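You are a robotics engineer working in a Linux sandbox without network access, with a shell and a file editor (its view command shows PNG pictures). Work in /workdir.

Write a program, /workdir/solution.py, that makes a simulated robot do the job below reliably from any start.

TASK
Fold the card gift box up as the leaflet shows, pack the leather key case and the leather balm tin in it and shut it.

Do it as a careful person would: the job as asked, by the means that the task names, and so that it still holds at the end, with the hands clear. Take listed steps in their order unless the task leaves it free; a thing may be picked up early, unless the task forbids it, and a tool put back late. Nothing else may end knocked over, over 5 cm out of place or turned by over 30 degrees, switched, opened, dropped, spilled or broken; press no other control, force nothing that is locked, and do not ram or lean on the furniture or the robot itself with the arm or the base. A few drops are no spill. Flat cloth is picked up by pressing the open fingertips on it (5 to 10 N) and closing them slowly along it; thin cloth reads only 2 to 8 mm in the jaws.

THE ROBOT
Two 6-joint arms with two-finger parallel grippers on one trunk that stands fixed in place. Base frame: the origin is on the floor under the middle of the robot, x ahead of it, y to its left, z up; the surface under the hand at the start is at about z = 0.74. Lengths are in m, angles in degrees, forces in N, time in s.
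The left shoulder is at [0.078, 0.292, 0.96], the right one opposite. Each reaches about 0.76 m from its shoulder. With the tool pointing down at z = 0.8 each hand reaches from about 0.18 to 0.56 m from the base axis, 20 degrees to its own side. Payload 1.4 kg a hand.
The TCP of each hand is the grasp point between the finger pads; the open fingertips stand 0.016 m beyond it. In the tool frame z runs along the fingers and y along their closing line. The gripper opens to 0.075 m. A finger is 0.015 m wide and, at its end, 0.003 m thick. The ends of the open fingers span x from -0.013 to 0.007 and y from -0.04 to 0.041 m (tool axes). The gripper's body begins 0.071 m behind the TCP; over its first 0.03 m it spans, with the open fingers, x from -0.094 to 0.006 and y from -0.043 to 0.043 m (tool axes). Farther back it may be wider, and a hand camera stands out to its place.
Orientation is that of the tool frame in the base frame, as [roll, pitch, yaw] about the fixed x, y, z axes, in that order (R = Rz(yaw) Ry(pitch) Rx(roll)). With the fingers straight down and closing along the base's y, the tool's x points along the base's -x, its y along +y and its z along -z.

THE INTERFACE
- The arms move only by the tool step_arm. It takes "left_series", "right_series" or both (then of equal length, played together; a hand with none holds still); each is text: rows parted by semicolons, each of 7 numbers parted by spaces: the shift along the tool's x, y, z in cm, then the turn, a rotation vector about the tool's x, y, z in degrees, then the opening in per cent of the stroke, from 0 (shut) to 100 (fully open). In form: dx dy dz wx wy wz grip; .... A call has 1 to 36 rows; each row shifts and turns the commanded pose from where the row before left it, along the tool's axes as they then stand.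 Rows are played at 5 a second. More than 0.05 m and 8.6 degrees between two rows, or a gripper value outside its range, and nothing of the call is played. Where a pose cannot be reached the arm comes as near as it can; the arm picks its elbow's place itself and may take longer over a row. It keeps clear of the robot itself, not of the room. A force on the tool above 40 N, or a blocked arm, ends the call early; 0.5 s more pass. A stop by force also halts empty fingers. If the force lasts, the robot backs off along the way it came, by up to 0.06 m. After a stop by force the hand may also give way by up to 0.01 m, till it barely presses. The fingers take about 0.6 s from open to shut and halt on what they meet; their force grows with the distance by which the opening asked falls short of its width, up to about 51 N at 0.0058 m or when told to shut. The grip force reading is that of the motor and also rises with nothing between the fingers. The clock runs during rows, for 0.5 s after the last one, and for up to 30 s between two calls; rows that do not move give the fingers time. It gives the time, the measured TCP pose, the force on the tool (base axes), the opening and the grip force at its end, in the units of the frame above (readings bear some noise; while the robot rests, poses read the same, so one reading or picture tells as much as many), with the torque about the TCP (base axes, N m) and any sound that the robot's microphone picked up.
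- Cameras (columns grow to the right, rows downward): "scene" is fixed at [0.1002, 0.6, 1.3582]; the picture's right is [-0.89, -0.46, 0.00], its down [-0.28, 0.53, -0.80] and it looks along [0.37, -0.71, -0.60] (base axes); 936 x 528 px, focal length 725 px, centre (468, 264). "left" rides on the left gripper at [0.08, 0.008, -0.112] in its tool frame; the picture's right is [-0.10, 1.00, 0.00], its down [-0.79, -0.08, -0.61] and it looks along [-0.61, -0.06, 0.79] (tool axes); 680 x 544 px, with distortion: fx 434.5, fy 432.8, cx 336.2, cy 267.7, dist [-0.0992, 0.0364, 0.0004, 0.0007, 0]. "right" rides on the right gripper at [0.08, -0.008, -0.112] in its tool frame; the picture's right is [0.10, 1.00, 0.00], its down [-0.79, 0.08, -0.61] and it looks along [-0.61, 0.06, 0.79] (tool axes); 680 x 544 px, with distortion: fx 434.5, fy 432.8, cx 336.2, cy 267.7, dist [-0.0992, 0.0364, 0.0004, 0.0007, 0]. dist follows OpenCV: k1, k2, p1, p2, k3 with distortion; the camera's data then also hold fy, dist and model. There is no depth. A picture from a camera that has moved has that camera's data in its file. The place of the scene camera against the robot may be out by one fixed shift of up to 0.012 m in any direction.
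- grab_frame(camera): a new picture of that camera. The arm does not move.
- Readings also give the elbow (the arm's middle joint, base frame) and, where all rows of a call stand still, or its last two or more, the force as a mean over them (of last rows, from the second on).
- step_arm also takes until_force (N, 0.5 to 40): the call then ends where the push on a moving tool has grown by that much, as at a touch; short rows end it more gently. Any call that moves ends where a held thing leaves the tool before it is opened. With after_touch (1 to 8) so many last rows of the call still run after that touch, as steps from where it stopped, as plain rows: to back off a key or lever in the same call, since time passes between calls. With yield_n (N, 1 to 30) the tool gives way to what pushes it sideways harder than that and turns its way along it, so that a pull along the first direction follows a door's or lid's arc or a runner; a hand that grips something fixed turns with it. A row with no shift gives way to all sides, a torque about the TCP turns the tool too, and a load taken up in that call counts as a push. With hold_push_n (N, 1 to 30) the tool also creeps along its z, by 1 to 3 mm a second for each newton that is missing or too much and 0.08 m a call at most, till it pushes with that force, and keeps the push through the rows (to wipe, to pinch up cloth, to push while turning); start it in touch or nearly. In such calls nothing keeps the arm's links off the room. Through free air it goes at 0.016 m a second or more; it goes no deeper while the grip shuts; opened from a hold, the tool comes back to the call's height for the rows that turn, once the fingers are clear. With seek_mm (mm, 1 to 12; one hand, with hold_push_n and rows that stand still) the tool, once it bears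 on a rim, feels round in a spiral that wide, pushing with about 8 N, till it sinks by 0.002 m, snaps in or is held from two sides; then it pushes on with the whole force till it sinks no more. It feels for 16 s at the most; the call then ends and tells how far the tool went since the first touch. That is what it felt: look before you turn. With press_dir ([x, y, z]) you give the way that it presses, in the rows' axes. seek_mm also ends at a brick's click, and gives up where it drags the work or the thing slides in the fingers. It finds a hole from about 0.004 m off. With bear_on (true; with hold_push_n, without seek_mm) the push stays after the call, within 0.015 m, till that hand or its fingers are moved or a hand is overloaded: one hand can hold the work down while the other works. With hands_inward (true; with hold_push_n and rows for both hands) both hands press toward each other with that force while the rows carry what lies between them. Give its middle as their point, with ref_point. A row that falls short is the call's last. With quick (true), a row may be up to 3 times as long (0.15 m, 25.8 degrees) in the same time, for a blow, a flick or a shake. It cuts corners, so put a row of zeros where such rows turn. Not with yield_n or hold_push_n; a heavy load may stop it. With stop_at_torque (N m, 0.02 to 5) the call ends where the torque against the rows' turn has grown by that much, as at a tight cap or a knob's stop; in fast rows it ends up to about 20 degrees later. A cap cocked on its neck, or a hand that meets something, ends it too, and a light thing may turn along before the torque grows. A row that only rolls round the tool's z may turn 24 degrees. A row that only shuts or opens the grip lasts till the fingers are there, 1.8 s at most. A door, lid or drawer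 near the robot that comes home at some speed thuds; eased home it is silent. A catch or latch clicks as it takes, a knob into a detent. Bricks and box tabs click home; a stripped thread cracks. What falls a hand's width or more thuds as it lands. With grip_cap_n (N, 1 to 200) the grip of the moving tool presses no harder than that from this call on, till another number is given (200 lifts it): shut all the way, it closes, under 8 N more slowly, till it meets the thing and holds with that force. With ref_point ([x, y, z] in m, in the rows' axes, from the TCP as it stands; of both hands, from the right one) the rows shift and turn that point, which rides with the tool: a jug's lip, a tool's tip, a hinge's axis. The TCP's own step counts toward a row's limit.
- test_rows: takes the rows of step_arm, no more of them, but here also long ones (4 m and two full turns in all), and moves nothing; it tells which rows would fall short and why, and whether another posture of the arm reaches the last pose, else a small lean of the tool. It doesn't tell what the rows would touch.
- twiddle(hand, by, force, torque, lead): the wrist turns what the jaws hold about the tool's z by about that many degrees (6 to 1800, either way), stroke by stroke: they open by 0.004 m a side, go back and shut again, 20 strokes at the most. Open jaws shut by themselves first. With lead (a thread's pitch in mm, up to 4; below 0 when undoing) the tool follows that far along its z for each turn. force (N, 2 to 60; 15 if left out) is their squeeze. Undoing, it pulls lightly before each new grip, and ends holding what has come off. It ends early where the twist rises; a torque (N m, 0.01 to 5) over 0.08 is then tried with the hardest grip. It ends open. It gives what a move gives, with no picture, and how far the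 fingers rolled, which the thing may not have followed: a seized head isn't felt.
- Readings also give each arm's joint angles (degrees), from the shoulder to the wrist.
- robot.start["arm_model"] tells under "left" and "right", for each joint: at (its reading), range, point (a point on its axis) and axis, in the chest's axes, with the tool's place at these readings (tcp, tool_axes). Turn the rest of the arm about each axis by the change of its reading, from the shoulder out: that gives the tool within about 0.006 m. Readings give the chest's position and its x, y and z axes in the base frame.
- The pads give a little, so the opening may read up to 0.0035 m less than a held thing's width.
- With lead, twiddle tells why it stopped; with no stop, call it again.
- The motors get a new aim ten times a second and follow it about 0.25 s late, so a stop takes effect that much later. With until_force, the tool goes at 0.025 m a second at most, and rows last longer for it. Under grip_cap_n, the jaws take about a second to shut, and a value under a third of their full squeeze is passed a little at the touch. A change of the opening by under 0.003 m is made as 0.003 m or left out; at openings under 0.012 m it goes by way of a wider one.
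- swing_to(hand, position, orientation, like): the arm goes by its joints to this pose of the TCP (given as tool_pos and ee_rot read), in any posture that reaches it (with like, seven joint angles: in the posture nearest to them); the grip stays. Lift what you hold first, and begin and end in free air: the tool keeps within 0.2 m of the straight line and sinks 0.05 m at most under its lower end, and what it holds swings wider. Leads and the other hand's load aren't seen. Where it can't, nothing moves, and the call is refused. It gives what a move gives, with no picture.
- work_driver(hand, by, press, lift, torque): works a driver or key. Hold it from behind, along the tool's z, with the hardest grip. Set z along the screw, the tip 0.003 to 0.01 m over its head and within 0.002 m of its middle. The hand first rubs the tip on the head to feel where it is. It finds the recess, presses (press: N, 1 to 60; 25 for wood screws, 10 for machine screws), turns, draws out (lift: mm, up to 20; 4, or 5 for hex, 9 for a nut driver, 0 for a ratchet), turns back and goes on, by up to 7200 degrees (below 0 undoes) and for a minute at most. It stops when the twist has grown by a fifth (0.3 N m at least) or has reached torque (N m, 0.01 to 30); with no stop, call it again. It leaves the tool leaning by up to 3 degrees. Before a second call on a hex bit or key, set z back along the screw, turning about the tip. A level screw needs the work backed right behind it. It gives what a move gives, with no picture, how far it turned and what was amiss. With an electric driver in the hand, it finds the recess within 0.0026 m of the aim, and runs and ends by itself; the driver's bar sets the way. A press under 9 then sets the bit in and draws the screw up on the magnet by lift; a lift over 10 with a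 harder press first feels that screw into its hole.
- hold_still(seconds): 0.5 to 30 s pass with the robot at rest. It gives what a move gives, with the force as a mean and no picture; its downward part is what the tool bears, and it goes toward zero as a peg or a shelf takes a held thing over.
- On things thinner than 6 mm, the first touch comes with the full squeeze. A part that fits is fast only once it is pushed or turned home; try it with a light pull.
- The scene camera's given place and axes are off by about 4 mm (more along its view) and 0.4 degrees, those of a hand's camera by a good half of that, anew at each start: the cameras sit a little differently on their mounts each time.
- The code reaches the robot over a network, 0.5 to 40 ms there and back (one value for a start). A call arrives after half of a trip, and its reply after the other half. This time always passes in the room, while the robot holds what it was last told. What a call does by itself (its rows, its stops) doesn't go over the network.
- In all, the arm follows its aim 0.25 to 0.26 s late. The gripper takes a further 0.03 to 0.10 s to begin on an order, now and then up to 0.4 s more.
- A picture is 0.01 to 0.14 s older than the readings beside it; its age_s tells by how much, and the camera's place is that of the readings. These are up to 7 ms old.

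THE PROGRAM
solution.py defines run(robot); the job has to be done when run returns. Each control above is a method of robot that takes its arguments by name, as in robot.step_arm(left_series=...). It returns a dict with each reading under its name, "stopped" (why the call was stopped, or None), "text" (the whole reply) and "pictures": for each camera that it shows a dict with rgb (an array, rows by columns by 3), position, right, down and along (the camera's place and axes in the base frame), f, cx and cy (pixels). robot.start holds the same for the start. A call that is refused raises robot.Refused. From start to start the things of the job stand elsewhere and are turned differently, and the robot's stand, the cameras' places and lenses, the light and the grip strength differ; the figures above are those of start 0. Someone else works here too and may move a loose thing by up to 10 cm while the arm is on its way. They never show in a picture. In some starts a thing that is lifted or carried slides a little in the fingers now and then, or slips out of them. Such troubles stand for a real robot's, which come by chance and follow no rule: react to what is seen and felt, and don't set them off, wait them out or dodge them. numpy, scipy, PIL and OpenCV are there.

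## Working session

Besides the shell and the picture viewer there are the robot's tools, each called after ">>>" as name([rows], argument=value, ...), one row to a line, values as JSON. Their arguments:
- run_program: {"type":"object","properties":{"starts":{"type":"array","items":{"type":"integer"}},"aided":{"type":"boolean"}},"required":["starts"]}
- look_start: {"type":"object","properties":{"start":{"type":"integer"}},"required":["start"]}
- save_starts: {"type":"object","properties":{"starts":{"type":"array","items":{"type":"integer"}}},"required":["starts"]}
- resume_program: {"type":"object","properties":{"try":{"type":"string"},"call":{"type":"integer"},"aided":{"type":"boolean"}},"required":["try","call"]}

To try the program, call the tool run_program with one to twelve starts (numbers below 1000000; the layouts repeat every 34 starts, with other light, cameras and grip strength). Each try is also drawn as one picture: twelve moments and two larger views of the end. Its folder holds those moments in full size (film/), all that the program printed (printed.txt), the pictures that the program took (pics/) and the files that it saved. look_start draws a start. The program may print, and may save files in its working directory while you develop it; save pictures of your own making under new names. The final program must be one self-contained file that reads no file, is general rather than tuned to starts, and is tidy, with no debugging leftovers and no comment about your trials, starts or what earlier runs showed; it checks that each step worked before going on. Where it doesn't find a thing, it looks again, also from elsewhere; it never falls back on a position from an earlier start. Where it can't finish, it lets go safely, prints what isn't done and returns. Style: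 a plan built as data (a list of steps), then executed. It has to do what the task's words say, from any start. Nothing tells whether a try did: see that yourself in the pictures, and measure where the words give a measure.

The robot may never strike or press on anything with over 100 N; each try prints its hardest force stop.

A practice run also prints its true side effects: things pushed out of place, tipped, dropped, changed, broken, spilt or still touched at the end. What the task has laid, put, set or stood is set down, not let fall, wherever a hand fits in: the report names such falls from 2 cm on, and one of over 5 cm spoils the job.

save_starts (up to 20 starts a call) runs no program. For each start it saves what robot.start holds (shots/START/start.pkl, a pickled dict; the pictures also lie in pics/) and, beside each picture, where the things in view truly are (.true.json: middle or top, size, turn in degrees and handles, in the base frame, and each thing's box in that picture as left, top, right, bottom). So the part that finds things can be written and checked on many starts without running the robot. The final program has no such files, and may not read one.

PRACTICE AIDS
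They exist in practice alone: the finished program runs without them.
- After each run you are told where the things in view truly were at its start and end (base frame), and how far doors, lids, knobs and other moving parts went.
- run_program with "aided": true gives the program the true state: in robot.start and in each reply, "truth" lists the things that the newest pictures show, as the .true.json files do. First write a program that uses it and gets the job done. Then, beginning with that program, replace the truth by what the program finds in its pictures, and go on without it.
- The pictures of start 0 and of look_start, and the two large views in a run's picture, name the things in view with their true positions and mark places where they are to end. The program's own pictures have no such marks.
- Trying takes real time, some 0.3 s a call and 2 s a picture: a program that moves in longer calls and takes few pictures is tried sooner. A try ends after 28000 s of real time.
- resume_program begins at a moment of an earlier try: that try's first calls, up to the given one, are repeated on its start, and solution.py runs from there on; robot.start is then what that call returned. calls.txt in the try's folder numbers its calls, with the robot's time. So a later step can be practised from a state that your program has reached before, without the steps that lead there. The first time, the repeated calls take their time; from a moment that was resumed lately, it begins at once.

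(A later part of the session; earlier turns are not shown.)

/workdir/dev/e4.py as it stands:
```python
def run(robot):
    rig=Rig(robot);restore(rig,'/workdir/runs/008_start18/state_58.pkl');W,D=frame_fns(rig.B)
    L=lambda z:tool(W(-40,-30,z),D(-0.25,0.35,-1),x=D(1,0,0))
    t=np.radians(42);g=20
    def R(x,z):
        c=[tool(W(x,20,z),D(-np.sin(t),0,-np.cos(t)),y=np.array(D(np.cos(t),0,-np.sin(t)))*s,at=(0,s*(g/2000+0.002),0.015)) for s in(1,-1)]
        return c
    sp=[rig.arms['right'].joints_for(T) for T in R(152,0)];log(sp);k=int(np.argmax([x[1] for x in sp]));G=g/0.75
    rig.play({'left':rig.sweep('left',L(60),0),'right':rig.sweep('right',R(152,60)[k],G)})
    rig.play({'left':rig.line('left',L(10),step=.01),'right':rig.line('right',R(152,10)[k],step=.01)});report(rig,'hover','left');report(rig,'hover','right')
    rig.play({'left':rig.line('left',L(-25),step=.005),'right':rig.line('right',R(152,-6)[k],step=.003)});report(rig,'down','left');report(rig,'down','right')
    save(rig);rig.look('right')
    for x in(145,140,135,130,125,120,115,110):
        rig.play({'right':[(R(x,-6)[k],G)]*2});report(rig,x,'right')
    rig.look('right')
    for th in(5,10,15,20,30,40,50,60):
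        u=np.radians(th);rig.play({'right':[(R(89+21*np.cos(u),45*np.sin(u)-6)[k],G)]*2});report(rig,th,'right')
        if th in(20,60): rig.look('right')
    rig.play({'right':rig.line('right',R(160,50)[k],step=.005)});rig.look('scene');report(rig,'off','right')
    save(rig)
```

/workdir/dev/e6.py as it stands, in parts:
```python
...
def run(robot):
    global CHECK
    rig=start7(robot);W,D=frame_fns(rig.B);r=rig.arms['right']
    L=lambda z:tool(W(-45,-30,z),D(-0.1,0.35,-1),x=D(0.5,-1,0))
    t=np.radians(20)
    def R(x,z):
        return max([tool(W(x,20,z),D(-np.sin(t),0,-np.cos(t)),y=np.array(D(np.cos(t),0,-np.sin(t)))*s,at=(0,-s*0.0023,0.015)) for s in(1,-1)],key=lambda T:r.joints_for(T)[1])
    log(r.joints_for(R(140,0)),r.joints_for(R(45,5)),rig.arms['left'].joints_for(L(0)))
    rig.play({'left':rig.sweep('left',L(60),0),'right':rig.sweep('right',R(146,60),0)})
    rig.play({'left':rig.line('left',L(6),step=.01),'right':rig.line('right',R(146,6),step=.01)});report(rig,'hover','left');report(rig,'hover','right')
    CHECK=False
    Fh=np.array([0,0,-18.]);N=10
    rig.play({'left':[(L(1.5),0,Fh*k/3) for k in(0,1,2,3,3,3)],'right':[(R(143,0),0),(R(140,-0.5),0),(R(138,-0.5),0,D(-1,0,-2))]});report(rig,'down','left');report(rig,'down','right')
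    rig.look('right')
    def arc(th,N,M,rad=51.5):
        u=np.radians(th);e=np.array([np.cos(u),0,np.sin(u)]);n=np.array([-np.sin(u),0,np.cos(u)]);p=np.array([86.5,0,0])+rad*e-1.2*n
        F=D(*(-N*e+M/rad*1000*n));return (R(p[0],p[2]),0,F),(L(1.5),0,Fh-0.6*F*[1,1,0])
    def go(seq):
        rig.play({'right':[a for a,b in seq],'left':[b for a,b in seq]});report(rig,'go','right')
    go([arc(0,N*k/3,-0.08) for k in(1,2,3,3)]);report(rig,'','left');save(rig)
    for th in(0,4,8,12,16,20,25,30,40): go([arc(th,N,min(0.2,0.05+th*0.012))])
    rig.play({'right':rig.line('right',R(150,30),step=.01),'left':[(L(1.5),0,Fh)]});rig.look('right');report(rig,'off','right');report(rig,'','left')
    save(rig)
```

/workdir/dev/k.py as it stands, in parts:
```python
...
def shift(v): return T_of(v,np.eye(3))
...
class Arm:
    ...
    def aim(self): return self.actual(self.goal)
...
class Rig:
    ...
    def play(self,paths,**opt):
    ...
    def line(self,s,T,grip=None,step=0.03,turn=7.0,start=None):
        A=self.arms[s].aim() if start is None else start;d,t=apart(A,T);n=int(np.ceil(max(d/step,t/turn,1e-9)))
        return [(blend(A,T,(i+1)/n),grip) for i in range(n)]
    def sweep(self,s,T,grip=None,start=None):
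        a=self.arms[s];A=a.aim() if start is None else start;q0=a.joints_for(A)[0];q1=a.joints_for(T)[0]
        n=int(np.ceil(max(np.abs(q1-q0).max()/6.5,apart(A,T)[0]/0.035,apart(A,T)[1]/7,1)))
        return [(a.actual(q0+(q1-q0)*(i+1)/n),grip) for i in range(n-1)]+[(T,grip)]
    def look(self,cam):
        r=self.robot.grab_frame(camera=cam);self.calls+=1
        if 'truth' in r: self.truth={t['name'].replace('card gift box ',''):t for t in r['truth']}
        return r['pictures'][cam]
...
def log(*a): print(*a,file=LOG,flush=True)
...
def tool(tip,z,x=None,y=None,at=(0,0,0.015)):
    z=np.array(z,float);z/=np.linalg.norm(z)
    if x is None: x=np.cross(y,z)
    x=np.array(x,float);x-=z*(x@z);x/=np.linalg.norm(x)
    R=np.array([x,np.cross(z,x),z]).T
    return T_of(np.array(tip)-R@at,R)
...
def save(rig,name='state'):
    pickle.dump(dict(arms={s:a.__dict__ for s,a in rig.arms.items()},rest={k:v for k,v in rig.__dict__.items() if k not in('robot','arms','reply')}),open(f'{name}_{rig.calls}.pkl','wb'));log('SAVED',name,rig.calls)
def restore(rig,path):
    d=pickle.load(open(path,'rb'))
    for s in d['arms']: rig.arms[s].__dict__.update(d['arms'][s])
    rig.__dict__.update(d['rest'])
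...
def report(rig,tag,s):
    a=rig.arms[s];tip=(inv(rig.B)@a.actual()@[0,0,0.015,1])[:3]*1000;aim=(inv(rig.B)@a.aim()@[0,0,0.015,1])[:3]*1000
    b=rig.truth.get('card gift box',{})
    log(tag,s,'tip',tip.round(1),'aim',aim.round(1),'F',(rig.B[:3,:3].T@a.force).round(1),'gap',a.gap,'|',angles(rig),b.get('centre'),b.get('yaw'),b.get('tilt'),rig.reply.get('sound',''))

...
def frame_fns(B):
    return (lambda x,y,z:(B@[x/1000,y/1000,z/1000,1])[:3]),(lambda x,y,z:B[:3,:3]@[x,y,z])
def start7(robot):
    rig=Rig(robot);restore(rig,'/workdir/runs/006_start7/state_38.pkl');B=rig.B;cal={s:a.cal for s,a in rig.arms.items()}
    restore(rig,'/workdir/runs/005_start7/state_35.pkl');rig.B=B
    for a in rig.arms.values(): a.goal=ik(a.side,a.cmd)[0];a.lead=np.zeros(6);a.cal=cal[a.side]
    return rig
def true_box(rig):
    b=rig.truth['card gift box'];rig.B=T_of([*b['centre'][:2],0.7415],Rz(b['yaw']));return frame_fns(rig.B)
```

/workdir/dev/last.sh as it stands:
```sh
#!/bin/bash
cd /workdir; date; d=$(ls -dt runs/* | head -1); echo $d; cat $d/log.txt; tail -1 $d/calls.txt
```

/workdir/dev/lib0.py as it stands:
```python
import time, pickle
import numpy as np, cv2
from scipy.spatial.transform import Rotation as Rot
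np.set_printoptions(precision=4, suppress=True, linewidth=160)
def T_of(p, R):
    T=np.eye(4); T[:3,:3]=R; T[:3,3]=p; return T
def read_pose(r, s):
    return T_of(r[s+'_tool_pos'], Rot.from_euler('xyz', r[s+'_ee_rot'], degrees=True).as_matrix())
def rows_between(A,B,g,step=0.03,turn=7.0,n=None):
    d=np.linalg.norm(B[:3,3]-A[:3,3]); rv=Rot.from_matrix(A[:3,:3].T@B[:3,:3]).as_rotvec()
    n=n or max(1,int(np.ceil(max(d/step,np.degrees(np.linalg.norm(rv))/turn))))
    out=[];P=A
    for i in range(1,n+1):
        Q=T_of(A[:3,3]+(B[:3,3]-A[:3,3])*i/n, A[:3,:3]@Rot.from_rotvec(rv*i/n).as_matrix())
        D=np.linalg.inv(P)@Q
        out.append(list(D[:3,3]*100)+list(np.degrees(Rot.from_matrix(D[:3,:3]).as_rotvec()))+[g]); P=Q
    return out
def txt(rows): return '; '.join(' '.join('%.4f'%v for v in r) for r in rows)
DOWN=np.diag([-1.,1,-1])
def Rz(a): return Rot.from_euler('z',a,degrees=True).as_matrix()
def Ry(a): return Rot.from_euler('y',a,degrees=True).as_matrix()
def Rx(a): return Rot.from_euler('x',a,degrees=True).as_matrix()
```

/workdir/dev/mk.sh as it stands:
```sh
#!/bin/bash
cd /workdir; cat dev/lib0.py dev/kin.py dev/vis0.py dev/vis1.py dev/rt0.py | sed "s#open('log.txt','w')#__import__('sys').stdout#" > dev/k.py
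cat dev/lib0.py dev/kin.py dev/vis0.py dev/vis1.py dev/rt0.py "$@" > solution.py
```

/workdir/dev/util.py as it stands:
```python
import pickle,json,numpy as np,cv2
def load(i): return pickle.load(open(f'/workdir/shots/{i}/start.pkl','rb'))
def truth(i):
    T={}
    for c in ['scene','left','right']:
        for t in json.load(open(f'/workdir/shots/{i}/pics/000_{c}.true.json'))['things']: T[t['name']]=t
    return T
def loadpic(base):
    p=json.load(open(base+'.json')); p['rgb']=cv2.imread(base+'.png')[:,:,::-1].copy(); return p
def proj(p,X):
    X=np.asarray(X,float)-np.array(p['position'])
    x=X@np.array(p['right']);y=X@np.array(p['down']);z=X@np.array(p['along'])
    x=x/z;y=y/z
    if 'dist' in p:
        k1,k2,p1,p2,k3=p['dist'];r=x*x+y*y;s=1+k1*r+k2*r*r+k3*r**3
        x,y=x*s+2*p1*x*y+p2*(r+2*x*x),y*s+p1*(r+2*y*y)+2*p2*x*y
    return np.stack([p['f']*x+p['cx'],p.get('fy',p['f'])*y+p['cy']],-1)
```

>>> resume_program(try="005_start7", call=35, aided=true)

```text
start 7: the program crashed; ended at 66 s after 1 calls; force stops 0; side effects: none; picture: runs/014_start7/film.png
truly, at the start (base frame, m): card gift box middle [0.377, -0.043, 0.741], turned -177.0 degrees; leather key case middle [0.469, 0.227, 0.75], turned -172.0 degrees; card gift box inside top [0.377, -0.045, 0.743], turned -177.0 degrees; leather balm tin middle [0.362, 0.222, 0.75], turned -115.0 degrees; card gift box right side middle [0.265, -0.049, 0.741], turned to -0.0 degrees (shut 90.0, open 0.0); card gift box right back ear middle [0.27, -0.14, 0.741], turned to 0.0 degrees (shut 90.0, open 0.0); card gift box right front ear middle [0.261, 0.044, 0.741], turned to -0.0 degrees (shut 90.0, open 0.0); card gift box back wall middle [0.382, -0.135, 0.741],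 turned to -0.0 degrees (shut 90.0, open 0.0); card gift box right lid wing middle [0.286, -0.23, 0.741], turned to 0.0 degrees (shut 90.0, open 0.0); card gift box front wall middle [0.373, 0.049, 0.741], turned to -0.0 degrees (shut 90.0, open 0.0); card gift box lid middle [0.386, -0.222, 0.741], turned to -0.0 degrees (shut 90.0, open 0.0); card gift box wall top middle [0.371, 0.078, 0.741], turned to -0.0 degrees (shut 90.0, open 0.0); card gift box inner wall middle [0.37, 0.106, 0.741], turned to -0.0 degrees (shut 90.0, open 0.0); card gift box left side middle [0.489, -0.037, 0.741], turned to -0.0 degrees (shut 90.0, open 0.0); card gift box left back ear middle [0.494, -0.129, 0.741], turned to 0.0 degrees (shut 90.0, open 0.0); card gift box lid flap middle [0.39, -0.304, 0.741], turned to 0.0 degrees (shut 90.0, open 0.0)
truly, at the end (base frame, m): card gift box middle [0.377, -0.043, 0.741], turned -177.0 degrees; leather key case middle [0.469, 0.227, 0.75], turned -172.0 degrees; card gift box inside top [0.377, -0.045, 0.743], turned -177.0 degrees; leather balm tin middle [0.362, 0.222, 0.75], turned -115.0 degrees; card gift box lid flap middle [0.39, -0.304, 0.741], turned to 0.0 degrees (shut 90.0, open 0.0); card gift box right lid wing middle [0.286, -0.23, 0.741], turned to 0.0 degrees (shut 90.0, open 0.0); card gift box lid middle [0.386, -0.222, 0.741], turned to -0.0 degrees (shut 90.0, open 0.0); card gift box right back ear middle [0.27, -0.14, 0.741], turned to 0.0 degrees (shut 90.0, open 0.0); card gift box left lid wing middle [0.487, -0.22, 0.741], turned to 0.0 degrees (shut 90.0, open 0.0); card gift box back wall middle [0.382, -0.135, 0.741], turned to -0.0 degrees (shut 90.0, open 0.0)
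truly, parts that move: card gift box right side turns from 90 (shut) to 0 (open) degrees: -0 at the start, -0 to -0 on the way, -0 at the end; card gift box right back ear turns from 90 (shut) to 0 (open) degrees: 0 at the start, 0 to 0 on the way, 0 at the end; card gift box right front ear turns from 90 (shut) to 0 (open) degrees: -0 at the start, -0 to -0 on the way, -0 at the end; card gift box back wall turns from 90 (shut) to 0 (open) degrees: -0 at the start, -0 to -0 on the way, -0 at the end; card gift box right lid wing turns from 90 (shut) to 0 (open) degrees: 0 at the start, 0 to 0 on the way, 0 at the end; card gift box front wall turns from 90 (shut) to 0 (open) degrees: -0 at the start, -0 to -0 on the way, -0 at the end; card gift box lid turns from 90 (shut) to 0 (open) degrees: -0 at the start, -0 to -0 on the way, -0 at the end; card gift box wall top turns from 90 (shut) to 0 (open) degrees: -0 at the start, -0 to -0 on the way, -0 at the end
Traceback (most recent call last):
  File "solution.py", line 332, in run
    rig.play({'left':rig.sweep('left',L(60),0),'right':rig.sweep('right',R(146,60),0)})
    ~~~~~~~~^^^^^^^^^^^^^^^^^^^^^^^^^^^^^^^^^^^^^^^^^^^^^^^^^^^^^^^^^^^^^^^^^^^^^^^^^^^
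  File "solution.py", line 238, in play
    if 'short' in t: log('SHORT',t);raise Short()
                                    ^^^^^^^^^^^^^
<run_path>.Short
```

```bash
cd /workdir; dev/last.sh
```

```text
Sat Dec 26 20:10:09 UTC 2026
runs/014_start7
(array([ 69.5761,  26.525 , 133.7018,   8.7327, 108.2776, -23.5783]), np.float64(41.29819180840073)) (array([ 54.6671,  31.9357, 122.0313,  10.3612, 105.5353, -38.8996]), np.float64(52.96871242837723)) (array([ 39.5436,  48.7827,  86.6465,  24.2629,  79.8053, -14.4416]), np.float64(60.96378110211718))
SHORT right hand would fall short: row 24, 25 (row 24: the arm would meet the robot's body; short by 0.01 m and 3.0 degrees; no clear posture reaches the last pose from here; it does with the tool turned by [-1.0, 30.0, 1.0] degrees about the base axes)
36 65.8 s test_rows
```

```bash
cd /workdir/dev; python3 - <<'E'
from util import *
for i in range(34):
    T=truth(i);b=T.get('card gift box');k=T.get('leather key case',{});t=T.get('leather balm tin',{})
    s=load(i)
    print(i,b['centre'][:2],round(b['yaw']%360),'case',k.get('centre',[0]*3)[:2],k.get('yaw'),'tin',t.get('centre',[0]*3)[:2],'cam',np.round(s['pictures']['scene']['position'],2), np.round(s['chest position'],2))
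E
```

```text
0 [0.315, -0.047] 164 case [0.485, 0.186] -106.0 tin [0.388, 0.195] cam [0.1  0.6  1.36] [-0.    0.    0.96]
1 [0.355, -0.043] 174 case [0.516, 0.162] -24.0 tin [0.388, 0.188] cam [-0.06 -0.85  1.66] [-0.   -0.    0.96]
2 [0.433, -0.108] 141 case [0.572, 0.154] 80.0 tin [0.47, 0.189] cam [-0.01  0.43  1.68] [ 0.   -0.    0.96]
3 [0.349, -0.044] 208 case [0.488, 0.27] 83.0 tin [0.357, 0.184] cam [ 0.08 -0.67  1.36] [-0.    0.    0.96]
4 [0.479, -0.181] 177 case [0.637, 0.129] 115.0 tin [0.508, 0.139] cam [-0.1   0.33  1.6 ] [ 0.   -0.    0.96]
5 [0.455, -0.19] 181 case [0.583, 0.0] -119.0 tin [0.459, 0.041] cam [0.07 0.5  1.57] [-0.   -0.    0.96]
6 [0.493, -0.204] 211 case [0.638, 0.017] 158.0 tin [0.477, 0.091] cam [0.08 0.44 1.61] [-0.    0.    0.96]
7 [0.377, -0.043] 183 case [0.469, 0.227] -172.0 tin [0.362, 0.222] cam [ 0.39 -0.6   1.49] [-0.    0.    0.96]
8 [0.407, -0.038] 190 case [0.516, 0.215] 30.0 tin [0.405, 0.184] cam [ 0.15 -0.33  1.74] [-0.    0.    0.96]
9 [0.448, -0.058] 148 case [0.567, 0.209] -21.0 tin [0.443, 0.249] cam [-0.1  -1.34  1.74] [-0.    0.    0.96]
10 [0.483, 0.036] 183 case [0.642, 0.298] -112.0 tin [0.507, 0.284] cam [0.34 0.81 1.53] [-0.   -0.    0.96]
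11 [0.439, 0.047] 199 case [0.531, 0.297] -107.0 tin [0.407, 0.284] cam [0.43 0.71 1.44] [-0.    0.    0.96]
12 [0.437, -0.006] 168 case [0.585, 0.298] -43.0 tin [0.48, 0.27] cam [ 0.24 -0.13  1.85] [-0.   -0.    0.96]
13 [0.479, -0.077] 183 case [0.576, 0.225] 139.0 tin [0.473, 0.246] cam [ 0.38 -0.91  1.06] [ 0.   -0.    0.96]
14 [0.431, -0.07] 186 case [0.534, 0.201] 120.0 tin [0.417, 0.195] cam [ 0.16 -0.92  1.66] [ 0.   -0.    0.96]
15 [0.46, -0.148] 207 case [0.514, 0.144] 115.0 tin [0.392, 0.195] cam [0.04 0.47 1.63] [-0.   -0.    0.96]
16 [0.35, -0.06] 157 case [0.453, 0.205] 30.0 tin [0.35, 0.193] cam [-0.06 -0.91  1.6 ] [-0.   -0.    0.96]
17 [0.435, -0.008] 175 case [0.573, 0.26] -68.0 tin [0.423, 0.246] cam [-0.44 -1.39  2.19] [0.   0.   0.96]
18 [0.475, -0.043] 185 case [0.587, 0.223] 161.0 tin [0.428, 0.226] cam [0.05 0.42 1.69] [ 0.   -0.    0.96]
19 [0.429, -0.101] 210 case [0.566, 0.169] -83.0 tin [0.43, 0.129] cam [-0.12 -1.28  1.74] [ 0.   -0.    0.96]
20 [0.326, -0.162] 147 case [0.457, 0.083] 175.0 tin [0.341, 0.088] cam [ 0.13 -0.72  1.52] [ 0.   -0.    0.96]
21 [0.39, -0.143] 158 case [0.486, 0.19] -92.0 tin [0.388, 0.19] cam [-0.61 -1.05  1.78] [-0.    0.    0.96]
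22 [0.458, -0.222] 205 case [0.59, 0.088] -56.0 tin [0.489, 0.077] cam [0.26 0.52 1.65] [0.   0.   0.96]
23 [0.363, -0.088] 9 case [0.464, 0.281] -162.0 tin [0.325, 0.278] cam [ 0.44 -0.65  1.38] [-0.    0.    0.96]
24 [0.5, -0.179] 204 case [0.592, 0.123] -72.0 tin [0.492, 0.094] cam [ 0.3  -0.07  1.74] [-0.   -0.    0.96]
25 [0.49, -0.078] 150 case [0.626, 0.16] 65.0 tin [0.534, 0.166] cam [0.09 0.49 1.64] [ 0.   -0.    0.96]
26 [0.467, -0.198] 348 case [0.637, 0.137] -71.0 tin [0.533, 0.134] cam [ 0.26 -0.64  1.49] [-0.    0.    0.96]
27 [0.52, -0.066] 163 case [0.639, 0.24] 111.0 tin [0.544, 0.222] cam [0.4  0.83 1.56] [-0.    0.    0.96]
28 [0.472, -0.182] 174 case [0.536, 0.063] -62.0 tin [0.375, 0.083] cam [-0.42 -1.23  1.74] [0.   0.   0.96]
29 [0.47, -0.132] 201 case [0.592, 0.126] 42.0 tin [0.436, 0.123] cam [0.12 0.55 1.6 ] [ 0.   -0.    0.96]
30 [0.457, -0.19] 178 case [0.535, 0.077] -108.0 tin [0.436, 0.061] cam [-0.02  0.56  1.96] [ 0.   -0.    0.96]
31 [0.534, -0.169] 173 case [0.633, 0.062] 161.0 tin [0.471, 0.056] cam [0.32 0.74 1.97] [-0.    0.    0.96]
32 [0.344, -0.029] 183 case [0.478, 0.202] 31.0 tin [0.321, 0.215] cam [ 0.27 -0.69  1.38] [-0.    0.    0.96]
33 [0.495, -0.111] 186 case [0.617, 0.165] -92.0 tin [0.51, 0.128] cam [ 0.34 -0.77  1.36] [0.   0.   0.96]
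```

```bash
cd /workdir/dev; python3 - <<'E'
from util import *
# top-down rectified views of all starts
ims=[]
for i in range(34):
    p=load(i)['pictures']['scene']
    xs=np.arange(1.0,0.0,-0.005);ys=np.arange(0.55,-0.65,-0.005)
    X=np.stack(np.meshgrid(xs,ys,indexing='ij')+[np.full((len(xs),len(ys)),0.74)],-1) if False else np.dstack([*np.meshgrid(xs,ys,indexing='ij'),np.full((len(xs),len(ys)),0.74)])
    uv=proj(p,X).astype(np.float32)
    im=cv2.remap(p['rgb'][...,::-1].copy(),uv[...,0],uv[...,1],cv2.INTER_LINEAR)
    for x in(0.2,0.4,0.6): im[int((1-x)/.005),::4]=(0,255,0)
    im[::4,110]=(0,255,0)
    cv2.putText(im,str(i),(3,18),0,.6,(0,0,255),2);ims.append(im)
ims+=[ims[0]*0]*2
cv2.imwrite('/workdir/tmp/a.png',np.vstack([np.hstack(ims[k:k+6]) for k in range(0,36,6)]))
E
```

```text
(no output)
```

View /workdir/tmp/a.png

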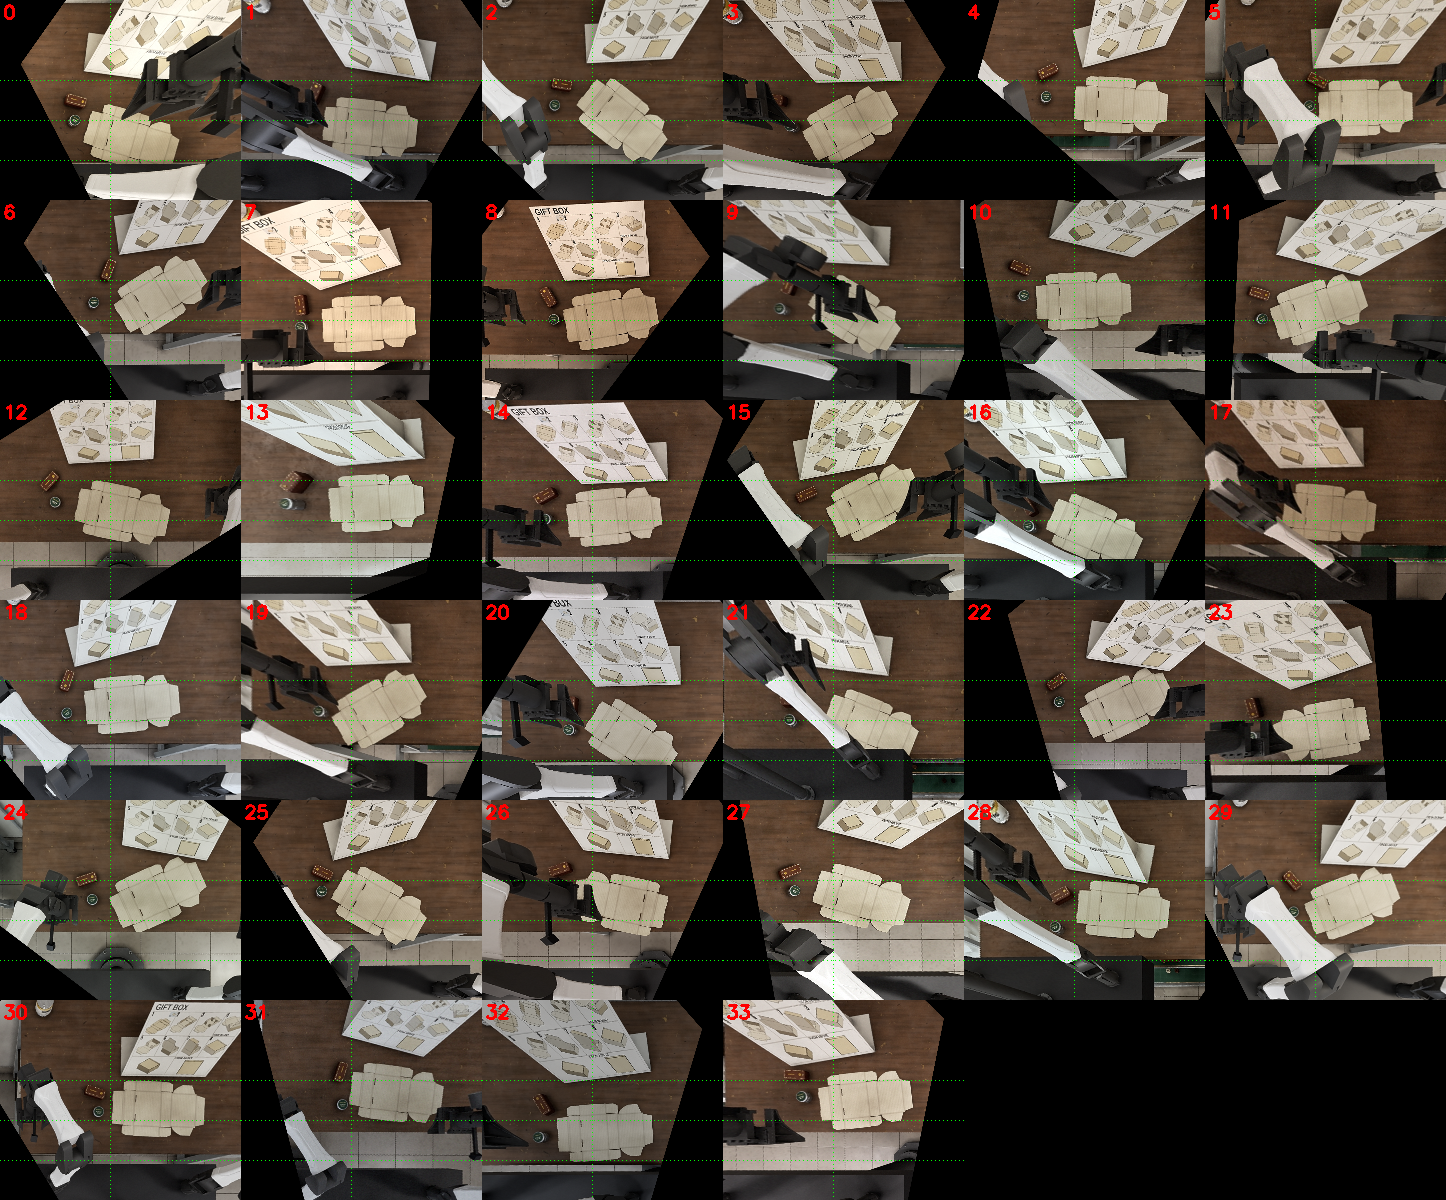

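```bash
cd /workdir/dev; python3 - <<'E'
s=open('e6.py').read()
s=s.replace("rig=start7(robot);W,D=frame_fns(rig.B)","rig=Rig(robot);restore(rig,'/workdir/runs/008_start18/state_58.pkl');W,D=true_box(rig)")
s=s.replace("rig=Rig(robot);restore(rig,'/workdir/runs/008_start18/state_58.pkl');W,D=true_box(rig)","rig=Rig(robot);restore(rig,'/workdir/runs/008_start18/state_58.pkl');W,D=frame_fns(rig.B)")
s=s.replace("W(-45,-30,z),D(-0.1,0.35,-1)","W(-35,-35,z),D(-0.2,0.35,-1)")
s=s.replace("""    save(rig)
E""","")
s+="""    def arc2(th,rad=45):
        u=np.radians(th);e=np.array([np.cos(u),0,np.sin(u)]);n=np.array([-np.sin(u),0,np.cos(u)]);p=np.array([86.5,0,0])+rad*e-1.5*n
        F=D(*(4*n));return (R(p[0],p[2]),0,F),(L(1.5),0,Fh-0.6*F*[1,1,0])
    rig.play({'right':rig.line('right',R(142,2),step=.01)})
    go([arc(th,5,0.1) for th in(12,12,16,20,25,30)]);go([arc(th,4,0.2) for th in range(35,95,5)])
    rig.look('right');save(rig)
    rig.play({'right':rig.line('right',R(140,55),step=.01),'left':[(L(1.5),0,Fh)]});report(rig,'off','right')
"""
open('e6.py','w').write(s)
E
./mk.sh dev/e6.py
```

```text
(no output)
```

>>> resume_program(try="008_start18", call=58, aided=true)

```text
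start 18: the program ran to its end; ended at 100 s after 23 calls; force stops 0; side effects: order box is still touched; picture: runs/015_start18/film.png
truly, at the start (base frame, m): card gift box middle [0.475, -0.043, 0.741], turned -175.0 degrees; leather key case middle [0.587, 0.223, 0.75], turned 161.0 degrees; card gift box inside top [0.475, -0.045, 0.743], turned -175.0 degrees; leather balm tin middle [0.428, 0.226, 0.75], turned -55.0 degrees; card gift box right lid wing middle [0.39, -0.234, 0.741], turned to 0.0 degrees (shut 90.0, open 0.0); card gift box lid flap middle [0.498, -0.304, 0.741], turned to 0.0 degrees (shut 90.0, open 0.0); card gift box lid middle [0.49, -0.222, 0.741], turned to -0.0 degrees (shut 90.0, open 0.0); card gift box right back ear middle [0.371, -0.144, 0.741], turned to 0.0 degrees (shut 90.0, open 0.0); card gift box back wall middle [0.483, -0.135, 0.741], turned to -0.0 degrees (shut 90.0, open 0.0)
truly, at the end (base frame, m): card gift box middle [0.475, -0.043, 0.741], turned -175.0 degrees; leather key case middle [0.587, 0.223, 0.75], turned 161.0 degrees; card gift box inside top [0.475, -0.045, 0.743], turned -175.0 degrees; leather balm tin middle [0.428, 0.226, 0.75], turned -55.0 degrees; card gift box front wall middle [0.467, 0.049, 0.741], turned to 0.0 degrees (shut 90.0, open 0.0); card gift box right side middle [0.363, -0.053, 0.741], turned to 0.0 degrees (shut 90.0, open 0.0); card gift box left side middle [0.586, -0.034, 0.741], turned to 0.0 degrees (shut 90.0, open 0.0); card gift box wall top middle [0.464, 0.077, 0.742], turned to -0.0 degrees (shut 90.0, open 0.0); card gift box left front ear middle [0.578, 0.059, 0.742], turned to 0.0 degrees (shut 90.0, open 0.0); card gift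 box right back ear middle [0.371, -0.144, 0.741], turned to 0.0 degrees (shut 90.0, open 0.0); card gift box inner wall middle [0.462, 0.106, 0.742], turned to -0.0 degrees (shut 90.0, open 0.0); card gift box back wall middle [0.483, -0.135, 0.741], turned to 0.0 degrees (shut 90.0, open 0.0); card gift box right front ear middle [0.355, 0.039, 0.742], turned to 0.0 degrees (shut 90.0, open 0.0); card gift box right lid wing middle [0.39, -0.234, 0.742], turned to -0.0 degrees (shut 90.0, open 0.0); card gift box lid middle [0.49, -0.222, 0.742], turned to -0.0 degrees (shut 90.0, open 0.0); card gift box left lid wing middle [0.591, -0.216, 0.741], turned to 0.0 degrees (shut 90.0, open 0.0)
truly, parts that move: card gift box right lid wing turns from 90 (shut) to 0 (open) degrees: 0 at the start, 0 to 0 on the way, -0 at the end; card gift box lid flap turns from 90 (shut) to 0 (open) degrees: 0 at the start, 0 to 0 on the way, 0 at the end; card gift box lid turns from 90 (shut) to 0 (open) degrees: -0 at the start, -0 to -0 on the way, -0 at the end; card gift box right back ear turns from 90 (shut) to 0 (open) degrees: 0 at the start, 0 to 0 on the way, 0 at the end; card gift box back wall turns from 90 (shut) to 0 (open) degrees: -0 at the start, -0 to -0 on the way, 0 at the end; card gift box right side turns from 90 (shut) to 0 (open) degrees: -0 at the start, -0 to -0 on the way, 0 at the end; card gift box front wall turns from 90 (shut) to 0 (open) degrees: -0 at the start, -0 to -0 on the way, 0 at the end; card gift box left side turns from 90 (shut) to 0 (open) degrees: -0 at the start, -0 to -0 on the way, 0 at the end
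```

```bash
cd /workdir; dev/last.sh
```

```text
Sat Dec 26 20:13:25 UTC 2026
runs/015_start18
(array([ 50.2342,  33.438 , 122.6127,  10.7426, 102.7431, -46.4893]), np.float64(52.38734270200031)) (array([ 40.8081,  43.18  , 101.9847,  19.4196, 100.2325, -55.8077]), np.float64(62.13070535328426)) (array([ 33.4541,  66.2027,  53.9484,  41.501 ,  82.4442, -26.287 ]), np.float64(26.87400924087968))
hover left tip [-33.6 -34.7   5.7] aim [-35.2 -34.9   6.1] F [-0.6  0.9  1.5] gap 0.0 |  [0.475, -0.043, 0.741] -175.0 0 
hover right tip [150.   19.5   4.6] aim [148.1  19.9   5.2] F [0.3 0.5 1.1] gap 0.0 |  [0.475, -0.043, 0.741] -175.0 0 
down left tip [-31.8 -36.5   1.1] aim [-35.2 -34.9   1.6] F [ 0.7 -0.5 20.3] gap 0.0 |  [0.475, -0.043, 0.741] -175.0 0 
down right tip [148.8  19.1   1.8] aim [140.1  19.9  -1.3] F [6.4 0.8 7.3] gap 0.0 |  [0.475, -0.043, 0.741] -175.0 0 
go right tip [94.1  7.7 22.6] aim [140.1  19.9  -2. ] F [ 0.9 -0.8  0.5] gap 0.0 |  [0.475, -0.043, 0.741] -175.0 0 
 left tip [-26.2 -36.5  -1.1] aim [-35.2 -34.9   1.6] F [-5.  -0.2 21.4] gap 0.0 |  [0.475, -0.043, 0.741] -175.0 0 
SAVED state 65
go right tip [90.6  9.  25.1] aim [140.1  19.9  -2. ] F [3.9 3.2 0.1] gap 0.0 |  [0.475, -0.043, 0.741] -175.0 0 
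go right tip [86.6  7.4 34.8] aim [140.   19.9   1.6] F [-0.  -1.6 -1.4] gap 0.0 |  [0.475, -0.043, 0.741] -175.0 0 
go right tip [85.4  7.9 39. ] aim [139.8  19.9   5.2] F [ 0.8  0.9 -2.1] gap 0.0 |  [0.475, -0.043, 0.741] -175.0 0 
go right tip [83.6  8.  44.3] aim [139.2  19.9   8.8] F [-0.6 -1.1 -1.4] gap 0.0 |  [0.475, -0.043, 0.741] -175.0 0 
go right tip [83.6  7.9 46.6] aim [138.4  19.9  12.3] F [-1.7 -1.9 -1.4] gap 0.0 |  [0.475, -0.043, 0.741] -175.0 0 
go right tip [83.6  8.8 48.8] aim [137.4  19.9  15.7] F [-3.1 -3.9 -2.2] gap 0.0 |  [0.475, -0.043, 0.741] -175.0 0 
go right tip [84.6 10.7 50.2] aim [135.8  19.9  19.9] F [ 1.5  0.1 -2.1] gap 0.0 |  [0.475, -0.043, 0.741] -175.0 0 
go right tip [84.6 10.9 52.4] aim [133.8  19.9  24. ] F [ 1.2  2.4 -3.3] gap 0.0 |  [0.475, -0.043, 0.741] -175.0 0 
go right tip [86.3 14.  51.8] aim [128.8  19.9  31.4] F [ 0.2 -0.4 -1.9] gap 0.0 |  [0.475, -0.043, 0.741] -175.0 0 
off right tip [151.1  21.9  28.5] aim [152.1  19.9  29.2] F [-1.6 -1.9 -0.3] gap 0.0 |  [0.475, -0.043, 0.741] -175.0 0 
 left tip [-29.9 -34.3   1.3] aim [-35.2 -34.9   1.6] F [ 0.5 -0.  20.2] gap 0.0 |  [0.475, -0.043, 0.741] -175.0 0 
SAVED state 76
go right tip [109.5  14.7  37. ] aim [133.8  19.9  24. ] F [2.5 2.4 1.1] gap 0.0 |  [0.475, -0.043, 0.741] -175.0 0 
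go right tip [82.9 18.2 51. ] aim [89.8 19.9 50.7] F [2.3 0.7 0.4] gap 0.0 |  [0.475, -0.043, 0.741] -175.0 0 
SAVED state 80
off right tip [145.4  19.   55.2] aim [142.1  19.9  54.2] F [-4. -4. -1.] gap 0.0 |  [0.475, -0.043, 0.741] -175.0 0 
81 99.5 s step_arm
```

```bash
cd /workdir/dev; cat > e7.py <<'E'
CHECK=False
def run(robot):
    rig=Rig(robot);restore(rig,'/workdir/runs/013_start18/state_86.pkl');W,D=frame_fns(rig.B);s='right';a=rig.arms[s]
    L=43
    def hinge(): return 240.5-3.9+(-0.043-rig.truth['card gift box']['centre'][1])*1000
    def now(): return rig.truth['lid flap']['now']
    def P(phi,gap,Y,z=1.5):
        u=np.radians(phi);y=np.array(D(0,np.cos(u),np.sin(u)));zz=np.array(D(0,np.sin(u),-np.cos(u)))
        sg=1 if np.cross(y,zz)[0]<0 else -1
        at=(0,-sg*(gap/2000+0.001),0.015)
        return tool(W(6,Y,z),zz,y=sg*y,at=at),at
    T=a.aim();rig.play({s:[(T,90)]*3});rig.play({s:rig.line(s,shift([0,0,0.03])@T)});report(rig,'up',s)
    H=hinge();g=74;d=30;th0=now();e=L*np.sin(np.radians(th0))
    T,at=P(0,g,H-d,40);rig.play({s:rig.sweep(s,T,100)},grip_cap_n=200)
    T,at=P(0,g,H-d,6);rig.play({s:rig.line(s,T,step=.01)});report(rig,'hover',s)
    T,at=P(0,g,H-d);F=np.array([0,0,-20.])
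    rig.play({s:[(T,None,F*k/3,at) for k in(0,1,2,3,3,3,3)]});report(rig,'down',s)
    def Q(th):
        u=np.radians(th);ex,ez=d+L*np.cos(u),L*np.sin(u);dist=np.hypot(ex,ez)
        T,at=P(np.degrees(np.arctan2(ez,ex)-np.arcsin(e/dist)),np.sqrt(dist**2-e*e),H-d);return (T,0,F,at)
    rig.play({s:[Q(th0)]*6},grip_cap_n=12);report(rig,'pinch',s)
    for th in(35,45,55,65,75,85):
        rig.play({s:[Q(th)]*2});report(rig,th,s);log(rig.reply[s+'_grip_force'])
    for phi in(20,10,0):
        T,at=P(phi,a.gap*1000,H-d);rig.play({s:[(T,0,F,at)]*3});report(rig,phi,s)
    rig.look(s);save(rig)
    for k in range(4):
        gap=max(a.gap*1000-10,3);T,at=P(0,gap,hinge()-gap+1);rig.play({s:[(T,0,F*0.3,at)]*5},grip_cap_n=25);report(rig,'close',s)
    save(rig)
    def release(T):
        rig.play({s:[(T,30)]*2+rig.line(s,T@shift([0,0,-0.06]),30,start=T)},grip_cap_n=200);report(rig,'released',s)
    release(P(0,3,hinge()-2)[0])
    robot.hold_still(seconds=10);rig.look(s);report(rig,'later',s);save(rig)
E
./mk.sh dev/e7.py
```

```text
(no output)
```

>>> resume_program(try="013_start18", call=86, aided=true)

```text
start 18: the program ran to its end; ended at 145 s after 23 calls; force stops 0; side effects: none; picture: runs/016_start18/film.png
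truly, at the start (base frame, m): card gift box middle [0.475, -0.043, 0.741], turned -175.0 degrees; leather key case middle [0.587, 0.223, 0.75], turned 161.0 degrees; card gift box inside top [0.475, -0.045, 0.743], turned -175.0 degrees; leather balm tin middle [0.428, 0.226, 0.75], turned -55.0 degrees; card gift box right lid wing middle [0.39, -0.234, 0.741], turned to 0.0 degrees (shut 90.0, open 0.0); card gift box lid flap middle [0.498, -0.304, 0.741], turned to 0.0 degrees (shut 90.0, open 0.0); card gift box lid middle [0.49, -0.222, 0.741], turned to -0.0 degrees (shut 90.0, open 0.0); card gift box right back ear middle [0.371, -0.144, 0.741], turned to 0.0 degrees (shut 90.0, open 0.0); card gift box back wall middle [0.483, -0.135, 0.741], turned to -0.0 degrees (shut 90.0, open 0.0)
truly, at the end (base frame, m): card gift box middle [0.468, 0.008, 0.742], turned -175.0 degrees; leather key case middle [0.587, 0.223, 0.75], turned 161.0 degrees; card gift box inside top [0.468, 0.006, 0.743], turned -175.0 degrees; leather balm tin middle [0.428, 0.226, 0.75], turned -55.0 degrees; card gift box lid flap middle [0.488, -0.246, 0.758], turned to 50.1 degrees (shut 90.0, open 0.0); card gift box lid middle [0.482, -0.171, 0.741], turned to 0.0 degrees (shut 90.0, open 0.0); card gift box left lid wing middle [0.583, -0.166, 0.742], turned to 0.3 degrees (shut 90.0, open 0.0); card gift box right lid wing middle [0.382, -0.182, 0.742], turned to 0.5 degrees (shut 90.0, open 0.0); card gift box back wall middle [0.475, -0.084, 0.742], turned to -0.0 degrees (shut 90.0, open 0.0); card gift box left back ear middle [0.587, -0.075, 0.742], turned to 0.2 degrees (shut 90.0, open 0.0); card gift box right back ear middle [0.363, -0.093, 0.742], turned to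 0.2 degrees (shut 90.0, open 0.0); card gift box left side middle [0.579, 0.017, 0.742], turned to -0.0 degrees (shut 90.0, open 0.0); card gift box right side middle [0.356, -0.001, 0.742], turned to 0.1 degrees (shut 90.0, open 0.0); card gift box front wall middle [0.46, 0.1, 0.742], turned to -0.0 degrees (shut 90.0, open 0.0); card gift box left front ear middle [0.572, 0.109, 0.742], turned to 0.0 degrees (shut 90.0, open 0.0); card gift box right front ear middle [0.349, 0.091, 0.742], turned to 0.0 degrees (shut 90.0, open 0.0)
truly, parts that move: card gift box right lid wing turns from 90 (shut) to 0 (open) degrees: 0 at the start, 0 to 0.5 on the way, 0.5 at the end; card gift box lid flap turns from 90 (shut) to 0 (open) degrees: 0 at the start, 0 to 90.1 on the way, 50.1 at the end; card gift box lid turns from 90 (shut) to 0 (open) degrees: -0 at the start, -0 to 0.1 on the way, 0 at the end; card gift box right back ear turns from 90 (shut) to 0 (open) degrees: 0 at the start, 0 to 0.2 on the way, 0.2 at the end; card gift box back wall turns from 90 (shut) to 0 (open) degrees: -0 at the start, -0.1 to -0 on the way, -0 at the end; card gift box left lid wing turns from 90 (shut) to 0 (open) degrees: 0.2 at the start, 0.2 to 0.3 on the way, 0.3 at the end; card gift box left back ear turns from 90 (shut) to 0 (open) degrees: 0 at the start, 0 to 0.2 on the way, 0.2 at the end; card gift box right side turns from 90 (shut) to 0 (open) degrees: 0.1 at the start, 0.1 to 0.1 on the way, 0.1 at the end
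```

```bash
cd /workdir; dev/last.sh
```

```text
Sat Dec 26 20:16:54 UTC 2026
runs/016_start18
up right tip [  4.8 245.1  51.8] aim [  5.8 242.1  51.8] F [ 9.6  3.1 -0.6] gap 0.0672 | lf=25 [0.474, -0.043, 0.742] -175.0 0 
hover right tip [  8.3 243.9   6.1] aim [  5.9 244.6   6. ] F [0.5 0.3 1.1] gap 0.0749 | lf=25 [0.474, -0.043, 0.742] -175.0 0 
down right tip [  9.4 245.   -1. ] aim [  5.9 244.6   1.5] F [ 3.  -0.1 19.9] gap 0.0749 | lf=25 [0.474, -0.043, 0.742] -175.0 0 
pinch right tip [  9.4 244.1  -0.5] aim [  5.9 242.1   1.5] F [-1.6  1.2 19.6] gap 0.0717 | lf=27 [0.474, -0.043, 0.742] -175.0 0 
35 right tip [  9.4 243.3   3.6] aim [  5.9 241.1   4.9] F [-2.3 -0.1 17.7] gap 0.0683 | lf=39 [0.474, -0.043, 0.742] -175.0 0 
8.4
45 right tip [  8.7 243.    6.6] aim [  5.9 239.5   8. ] F [-3.9 -0.2 18.5] gap 0.0567 | lf=48 [0.474, -0.041, 0.742] -175.0 0 
7.3
55 right tip [  8.5 243.5   8.2] aim [  5.9 237.5  10.7] F [-1.   1.4 23.6] gap 0.0473 | lf=55 [0.474, -0.039, 0.742] -175.0 0 
8.7
65 right tip [  8.2 244.8   8.4] aim [  5.9 235.   13. ] F [ 6.2  3.9 18.6] gap 0.036 | lf=53 [0.474, -0.033, 0.742] -175.0 0 
8.7
75 right tip [  8.1 243.3   9.4] aim [  5.9 232.2  14.7] F [ 1.7  3.8 15.7] gap 0.036 | lf=58 [0.474, -0.033, 0.742] -175.0 0 
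7.9
85 right tip [  8.3 241.2  10.6] aim [  5.9 229.1  15.8] F [ 1.4  2.9 17. ] gap 0.0357 | lf=64 [0.474, -0.033, 0.742] -175.0 0 
13.8
20 right tip [  8.2 242.5   8.2] aim [  5.9 224.3   7.9] F [-4.8  1.1 16.7] gap 0.0357 | lf=53 [0.474, -0.033, 0.742] -175.0 0 
10 right tip [  8.2 244.6   5.6] aim [  5.9 225.2   4.8] F [-3.5  1.6 18.1] gap 0.0357 | lf=44 [0.474, -0.033, 0.742] -175.0 0 
0 right tip [  8.5 246.7   2.2] aim [  5.9 225.5   1.5] F [-2.7  1.8 19.2] gap 0.0353 | lf=35 [0.474, -0.033, 0.742] -175.0 0 
SAVED state 102
close right tip [  7.3 223.1  16.6] aim [  5.9 216.    1.5] F [-2.2  2.4  8.7] gap 0.0136 | lf=61 [0.468, -0.011, 0.742] -174.0 0 
close right tip [  7.2 208.   16.3] aim [  5.9 204.8   1.5] F [ 3.9  1.2 10.2] gap 0.0024 | lf=90 [0.47, -0.011, 0.742] -175.0 0 
close right tip [  7.2 208.   16.2] aim [  5.9 205.1   1.5] F [ 5.4  0.9 10.6] gap 0.0024 | lf=90 [0.47, -0.011, 0.742] -175.0 0 
close right tip [  7.1 208.1  16.3] aim [  5.9 205.1   1.5] F [ 5.4  0.5 10.4] gap 0.0024 | lf=90 [0.47, -0.011, 0.742] -175.0 0 
SAVED state 106
released right tip [  6.3 204.6  60.2] aim [  5.9 205.1  61.5] F [-6.4  0.6 -1.9] gap 0.0224 | lf=50 [0.468, 0.008, 0.742] -175.0 0 
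later right tip [  6.3 204.6  60.2] aim [  5.9 205.1  61.5] F [-6.4  0.6 -1.9] gap 0.0224 | lf=50 [0.468, 0.008, 0.742] -175.0 0 
SAVED state 108
109 144.8 s grab_frame
```

```bash
cd /workdir/dev; cat > e7.py <<'E'
CHECK=False
def run(robot):
    rig=Rig(robot);restore(rig,'/workdir/runs/016_start18/state_106.pkl');W,D=frame_fns(rig.B);s='right';a=rig.arms[s]
    def hinge(): return 240.5-3.9+(-0.043-rig.truth['card gift box']['centre'][1])*1000
    def now(): return rig.truth['lid flap']['now']
    def G(th,r=17,z=0):
        u=np.radians(th);e=np.array([0,np.cos(u),np.sin(u)]);p=np.array([6,hinge(),z])+r*e
        return tool(W(*p),D(*-e),x=[-1,0,0] if 0 else D(1,0,0))
    F=np.array([0,0,-6.])
    def go(th0,th1,g=0):
        n=max(1,int(abs(th1-th0)/7));rig.play({s:[(G(th0+(th1-th0)*(i+1)/n),g,F) for i in range(n)]},grip_cap_n=200);report(rig,th1,s)
    for peak,back in((105,65),(120,75),(135,90),(150,100)):
        go(now(),peak);go(peak,back);rig.play({s:[(G(back),25)]*3});report(rig,'REST',s)
        rig.play({s:[(G(now()),25)]*2+[(G(now()),0)]*4});report(rig,'grip',s)
    go(now(),150);robot.hold_still(seconds=15);go(150,100);rig.play({s:[(G(100),25)]*3});report(rig,'REST',s)
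    rig.play({s:rig.line(s,G(100,70))});robot.hold_still(seconds=20);rig.look(s);report(rig,'later',s);save(rig)
E
./mk.sh dev/e7.py
```

```text
(no output)
```

>>> resume_program(try="016_start18", call=106, aided=true)

```text
start 18: the program ran to its end; ended at 200 s after 23 calls; force stops 0; side effects: order box flap is still touched; picture: runs/017_start18/film.png
truly, at the start (base frame, m): card gift box middle [0.475, -0.043, 0.741], turned -175.0 degrees; leather key case middle [0.587, 0.223, 0.75], turned 161.0 degrees; card gift box inside top [0.475, -0.045, 0.743], turned -175.0 degrees; leather balm tin middle [0.428, 0.226, 0.75], turned -55.0 degrees; card gift box right lid wing middle [0.39, -0.234, 0.741], turned to 0.0 degrees (shut 90.0, open 0.0); card gift box lid flap middle [0.498, -0.304, 0.741], turned to 0.0 degrees (shut 90.0, open 0.0); card gift box lid middle [0.49, -0.222, 0.741], turned to -0.0 degrees (shut 90.0, open 0.0); card gift box right back ear middle [0.371, -0.144, 0.741], turned to 0.0 degrees (shut 90.0, open 0.0); card gift box back wall middle [0.483, -0.135, 0.741], turned to -0.0 degrees (shut 90.0, open 0.0)
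truly, at the end (base frame, m): card gift box middle [0.481, 0.067, 0.742], turned -174.0 degrees; leather key case middle [0.593, 0.237, 0.75], turned 145.0 degrees; card gift box inside top [0.481, 0.065, 0.743], turned -174.0 degrees; leather balm tin middle [0.423, 0.263, 0.75], turned -60.0 degrees; card gift box lid flap middle [0.506, -0.172, 0.764], turned to 91.0 degrees (shut 90.0, open 0.0); card gift box lid middle [0.5, -0.112, 0.742], turned to 0.7 degrees (shut 90.0, open 0.0); card gift box left lid wing middle [0.6, -0.104, 0.742], turned to 0.4 degrees (shut 90.0, open 0.0); card gift box right lid wing middle [0.4, -0.125, 0.742], turned to 0.5 degrees (shut 90.0, open 0.0); card gift box back wall middle [0.49, -0.025, 0.741], turned to 0.0 degrees (shut 90.0, open 0.0); card gift box left back ear middle [0.602, -0.013, 0.742], turned to 0.2 degrees (shut 90.0, open 0.0); card gift box right back ear middle [0.379, -0.036, 0.742], turned to 0.2 degrees (shut 90.0, open 0.0); card gift box left side middle [0.592, 0.079, 0.742], turned to 0.3 degrees (shut 90.0, open 0.0); card gift box right side middle [0.369, 0.055, 0.742], turned to 0.1 degrees (shut 90.0, open 0.0); card gift box front wall middle [0.471, 0.158, 0.742], turned to -0.0 degrees (shut 90.0, open 0.0); gift box leaflet middle [0.806, 0.004, 0.873], turned -75.0 degrees; card gift box left front ear middle [0.582, 0.171, 0.742], turned to 0.0 degrees (shut 90.0, open 0.0)
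truly, parts that move: card gift box right lid wing turns from 90 (shut) to 0 (open) degrees: 0 at the start, 0 to 0.5 on the way, 0.5 at the end; card gift box lid flap turns from 90 (shut) to 0 (open) degrees: 0 at the start, 0 to 138.2 on the way, 91 at the end; card gift box lid turns from 90 (shut) to 0 (open) degrees: -0 at the start, -0 to 0.9 on the way, 0.7 at the end; card gift box right back ear turns from 90 (shut) to 0 (open) degrees: 0 at the start, 0 to 0.2 on the way, 0.2 at the end; card gift box back wall turns from 90 (shut) to 0 (open) degrees: -0 at the start, -0.1 to 0.2 on the way, 0 at the end; card gift box left lid wing turns from 90 (shut) to 0 (open) degrees: 0.3 at the start, 0.3 to 0.4 on the way, 0.4 at the end; card gift box left back ear turns from 90 (shut) to 0 (open) degrees: 0.1 at the start, 0.1 to 0.2 on the way, 0.2 at the end; card gift box right side turns from 90 (shut) to 0 (open) degrees: 0.1 at the start, 0.1 to 0.1 on the way, 0.1 at the end
```

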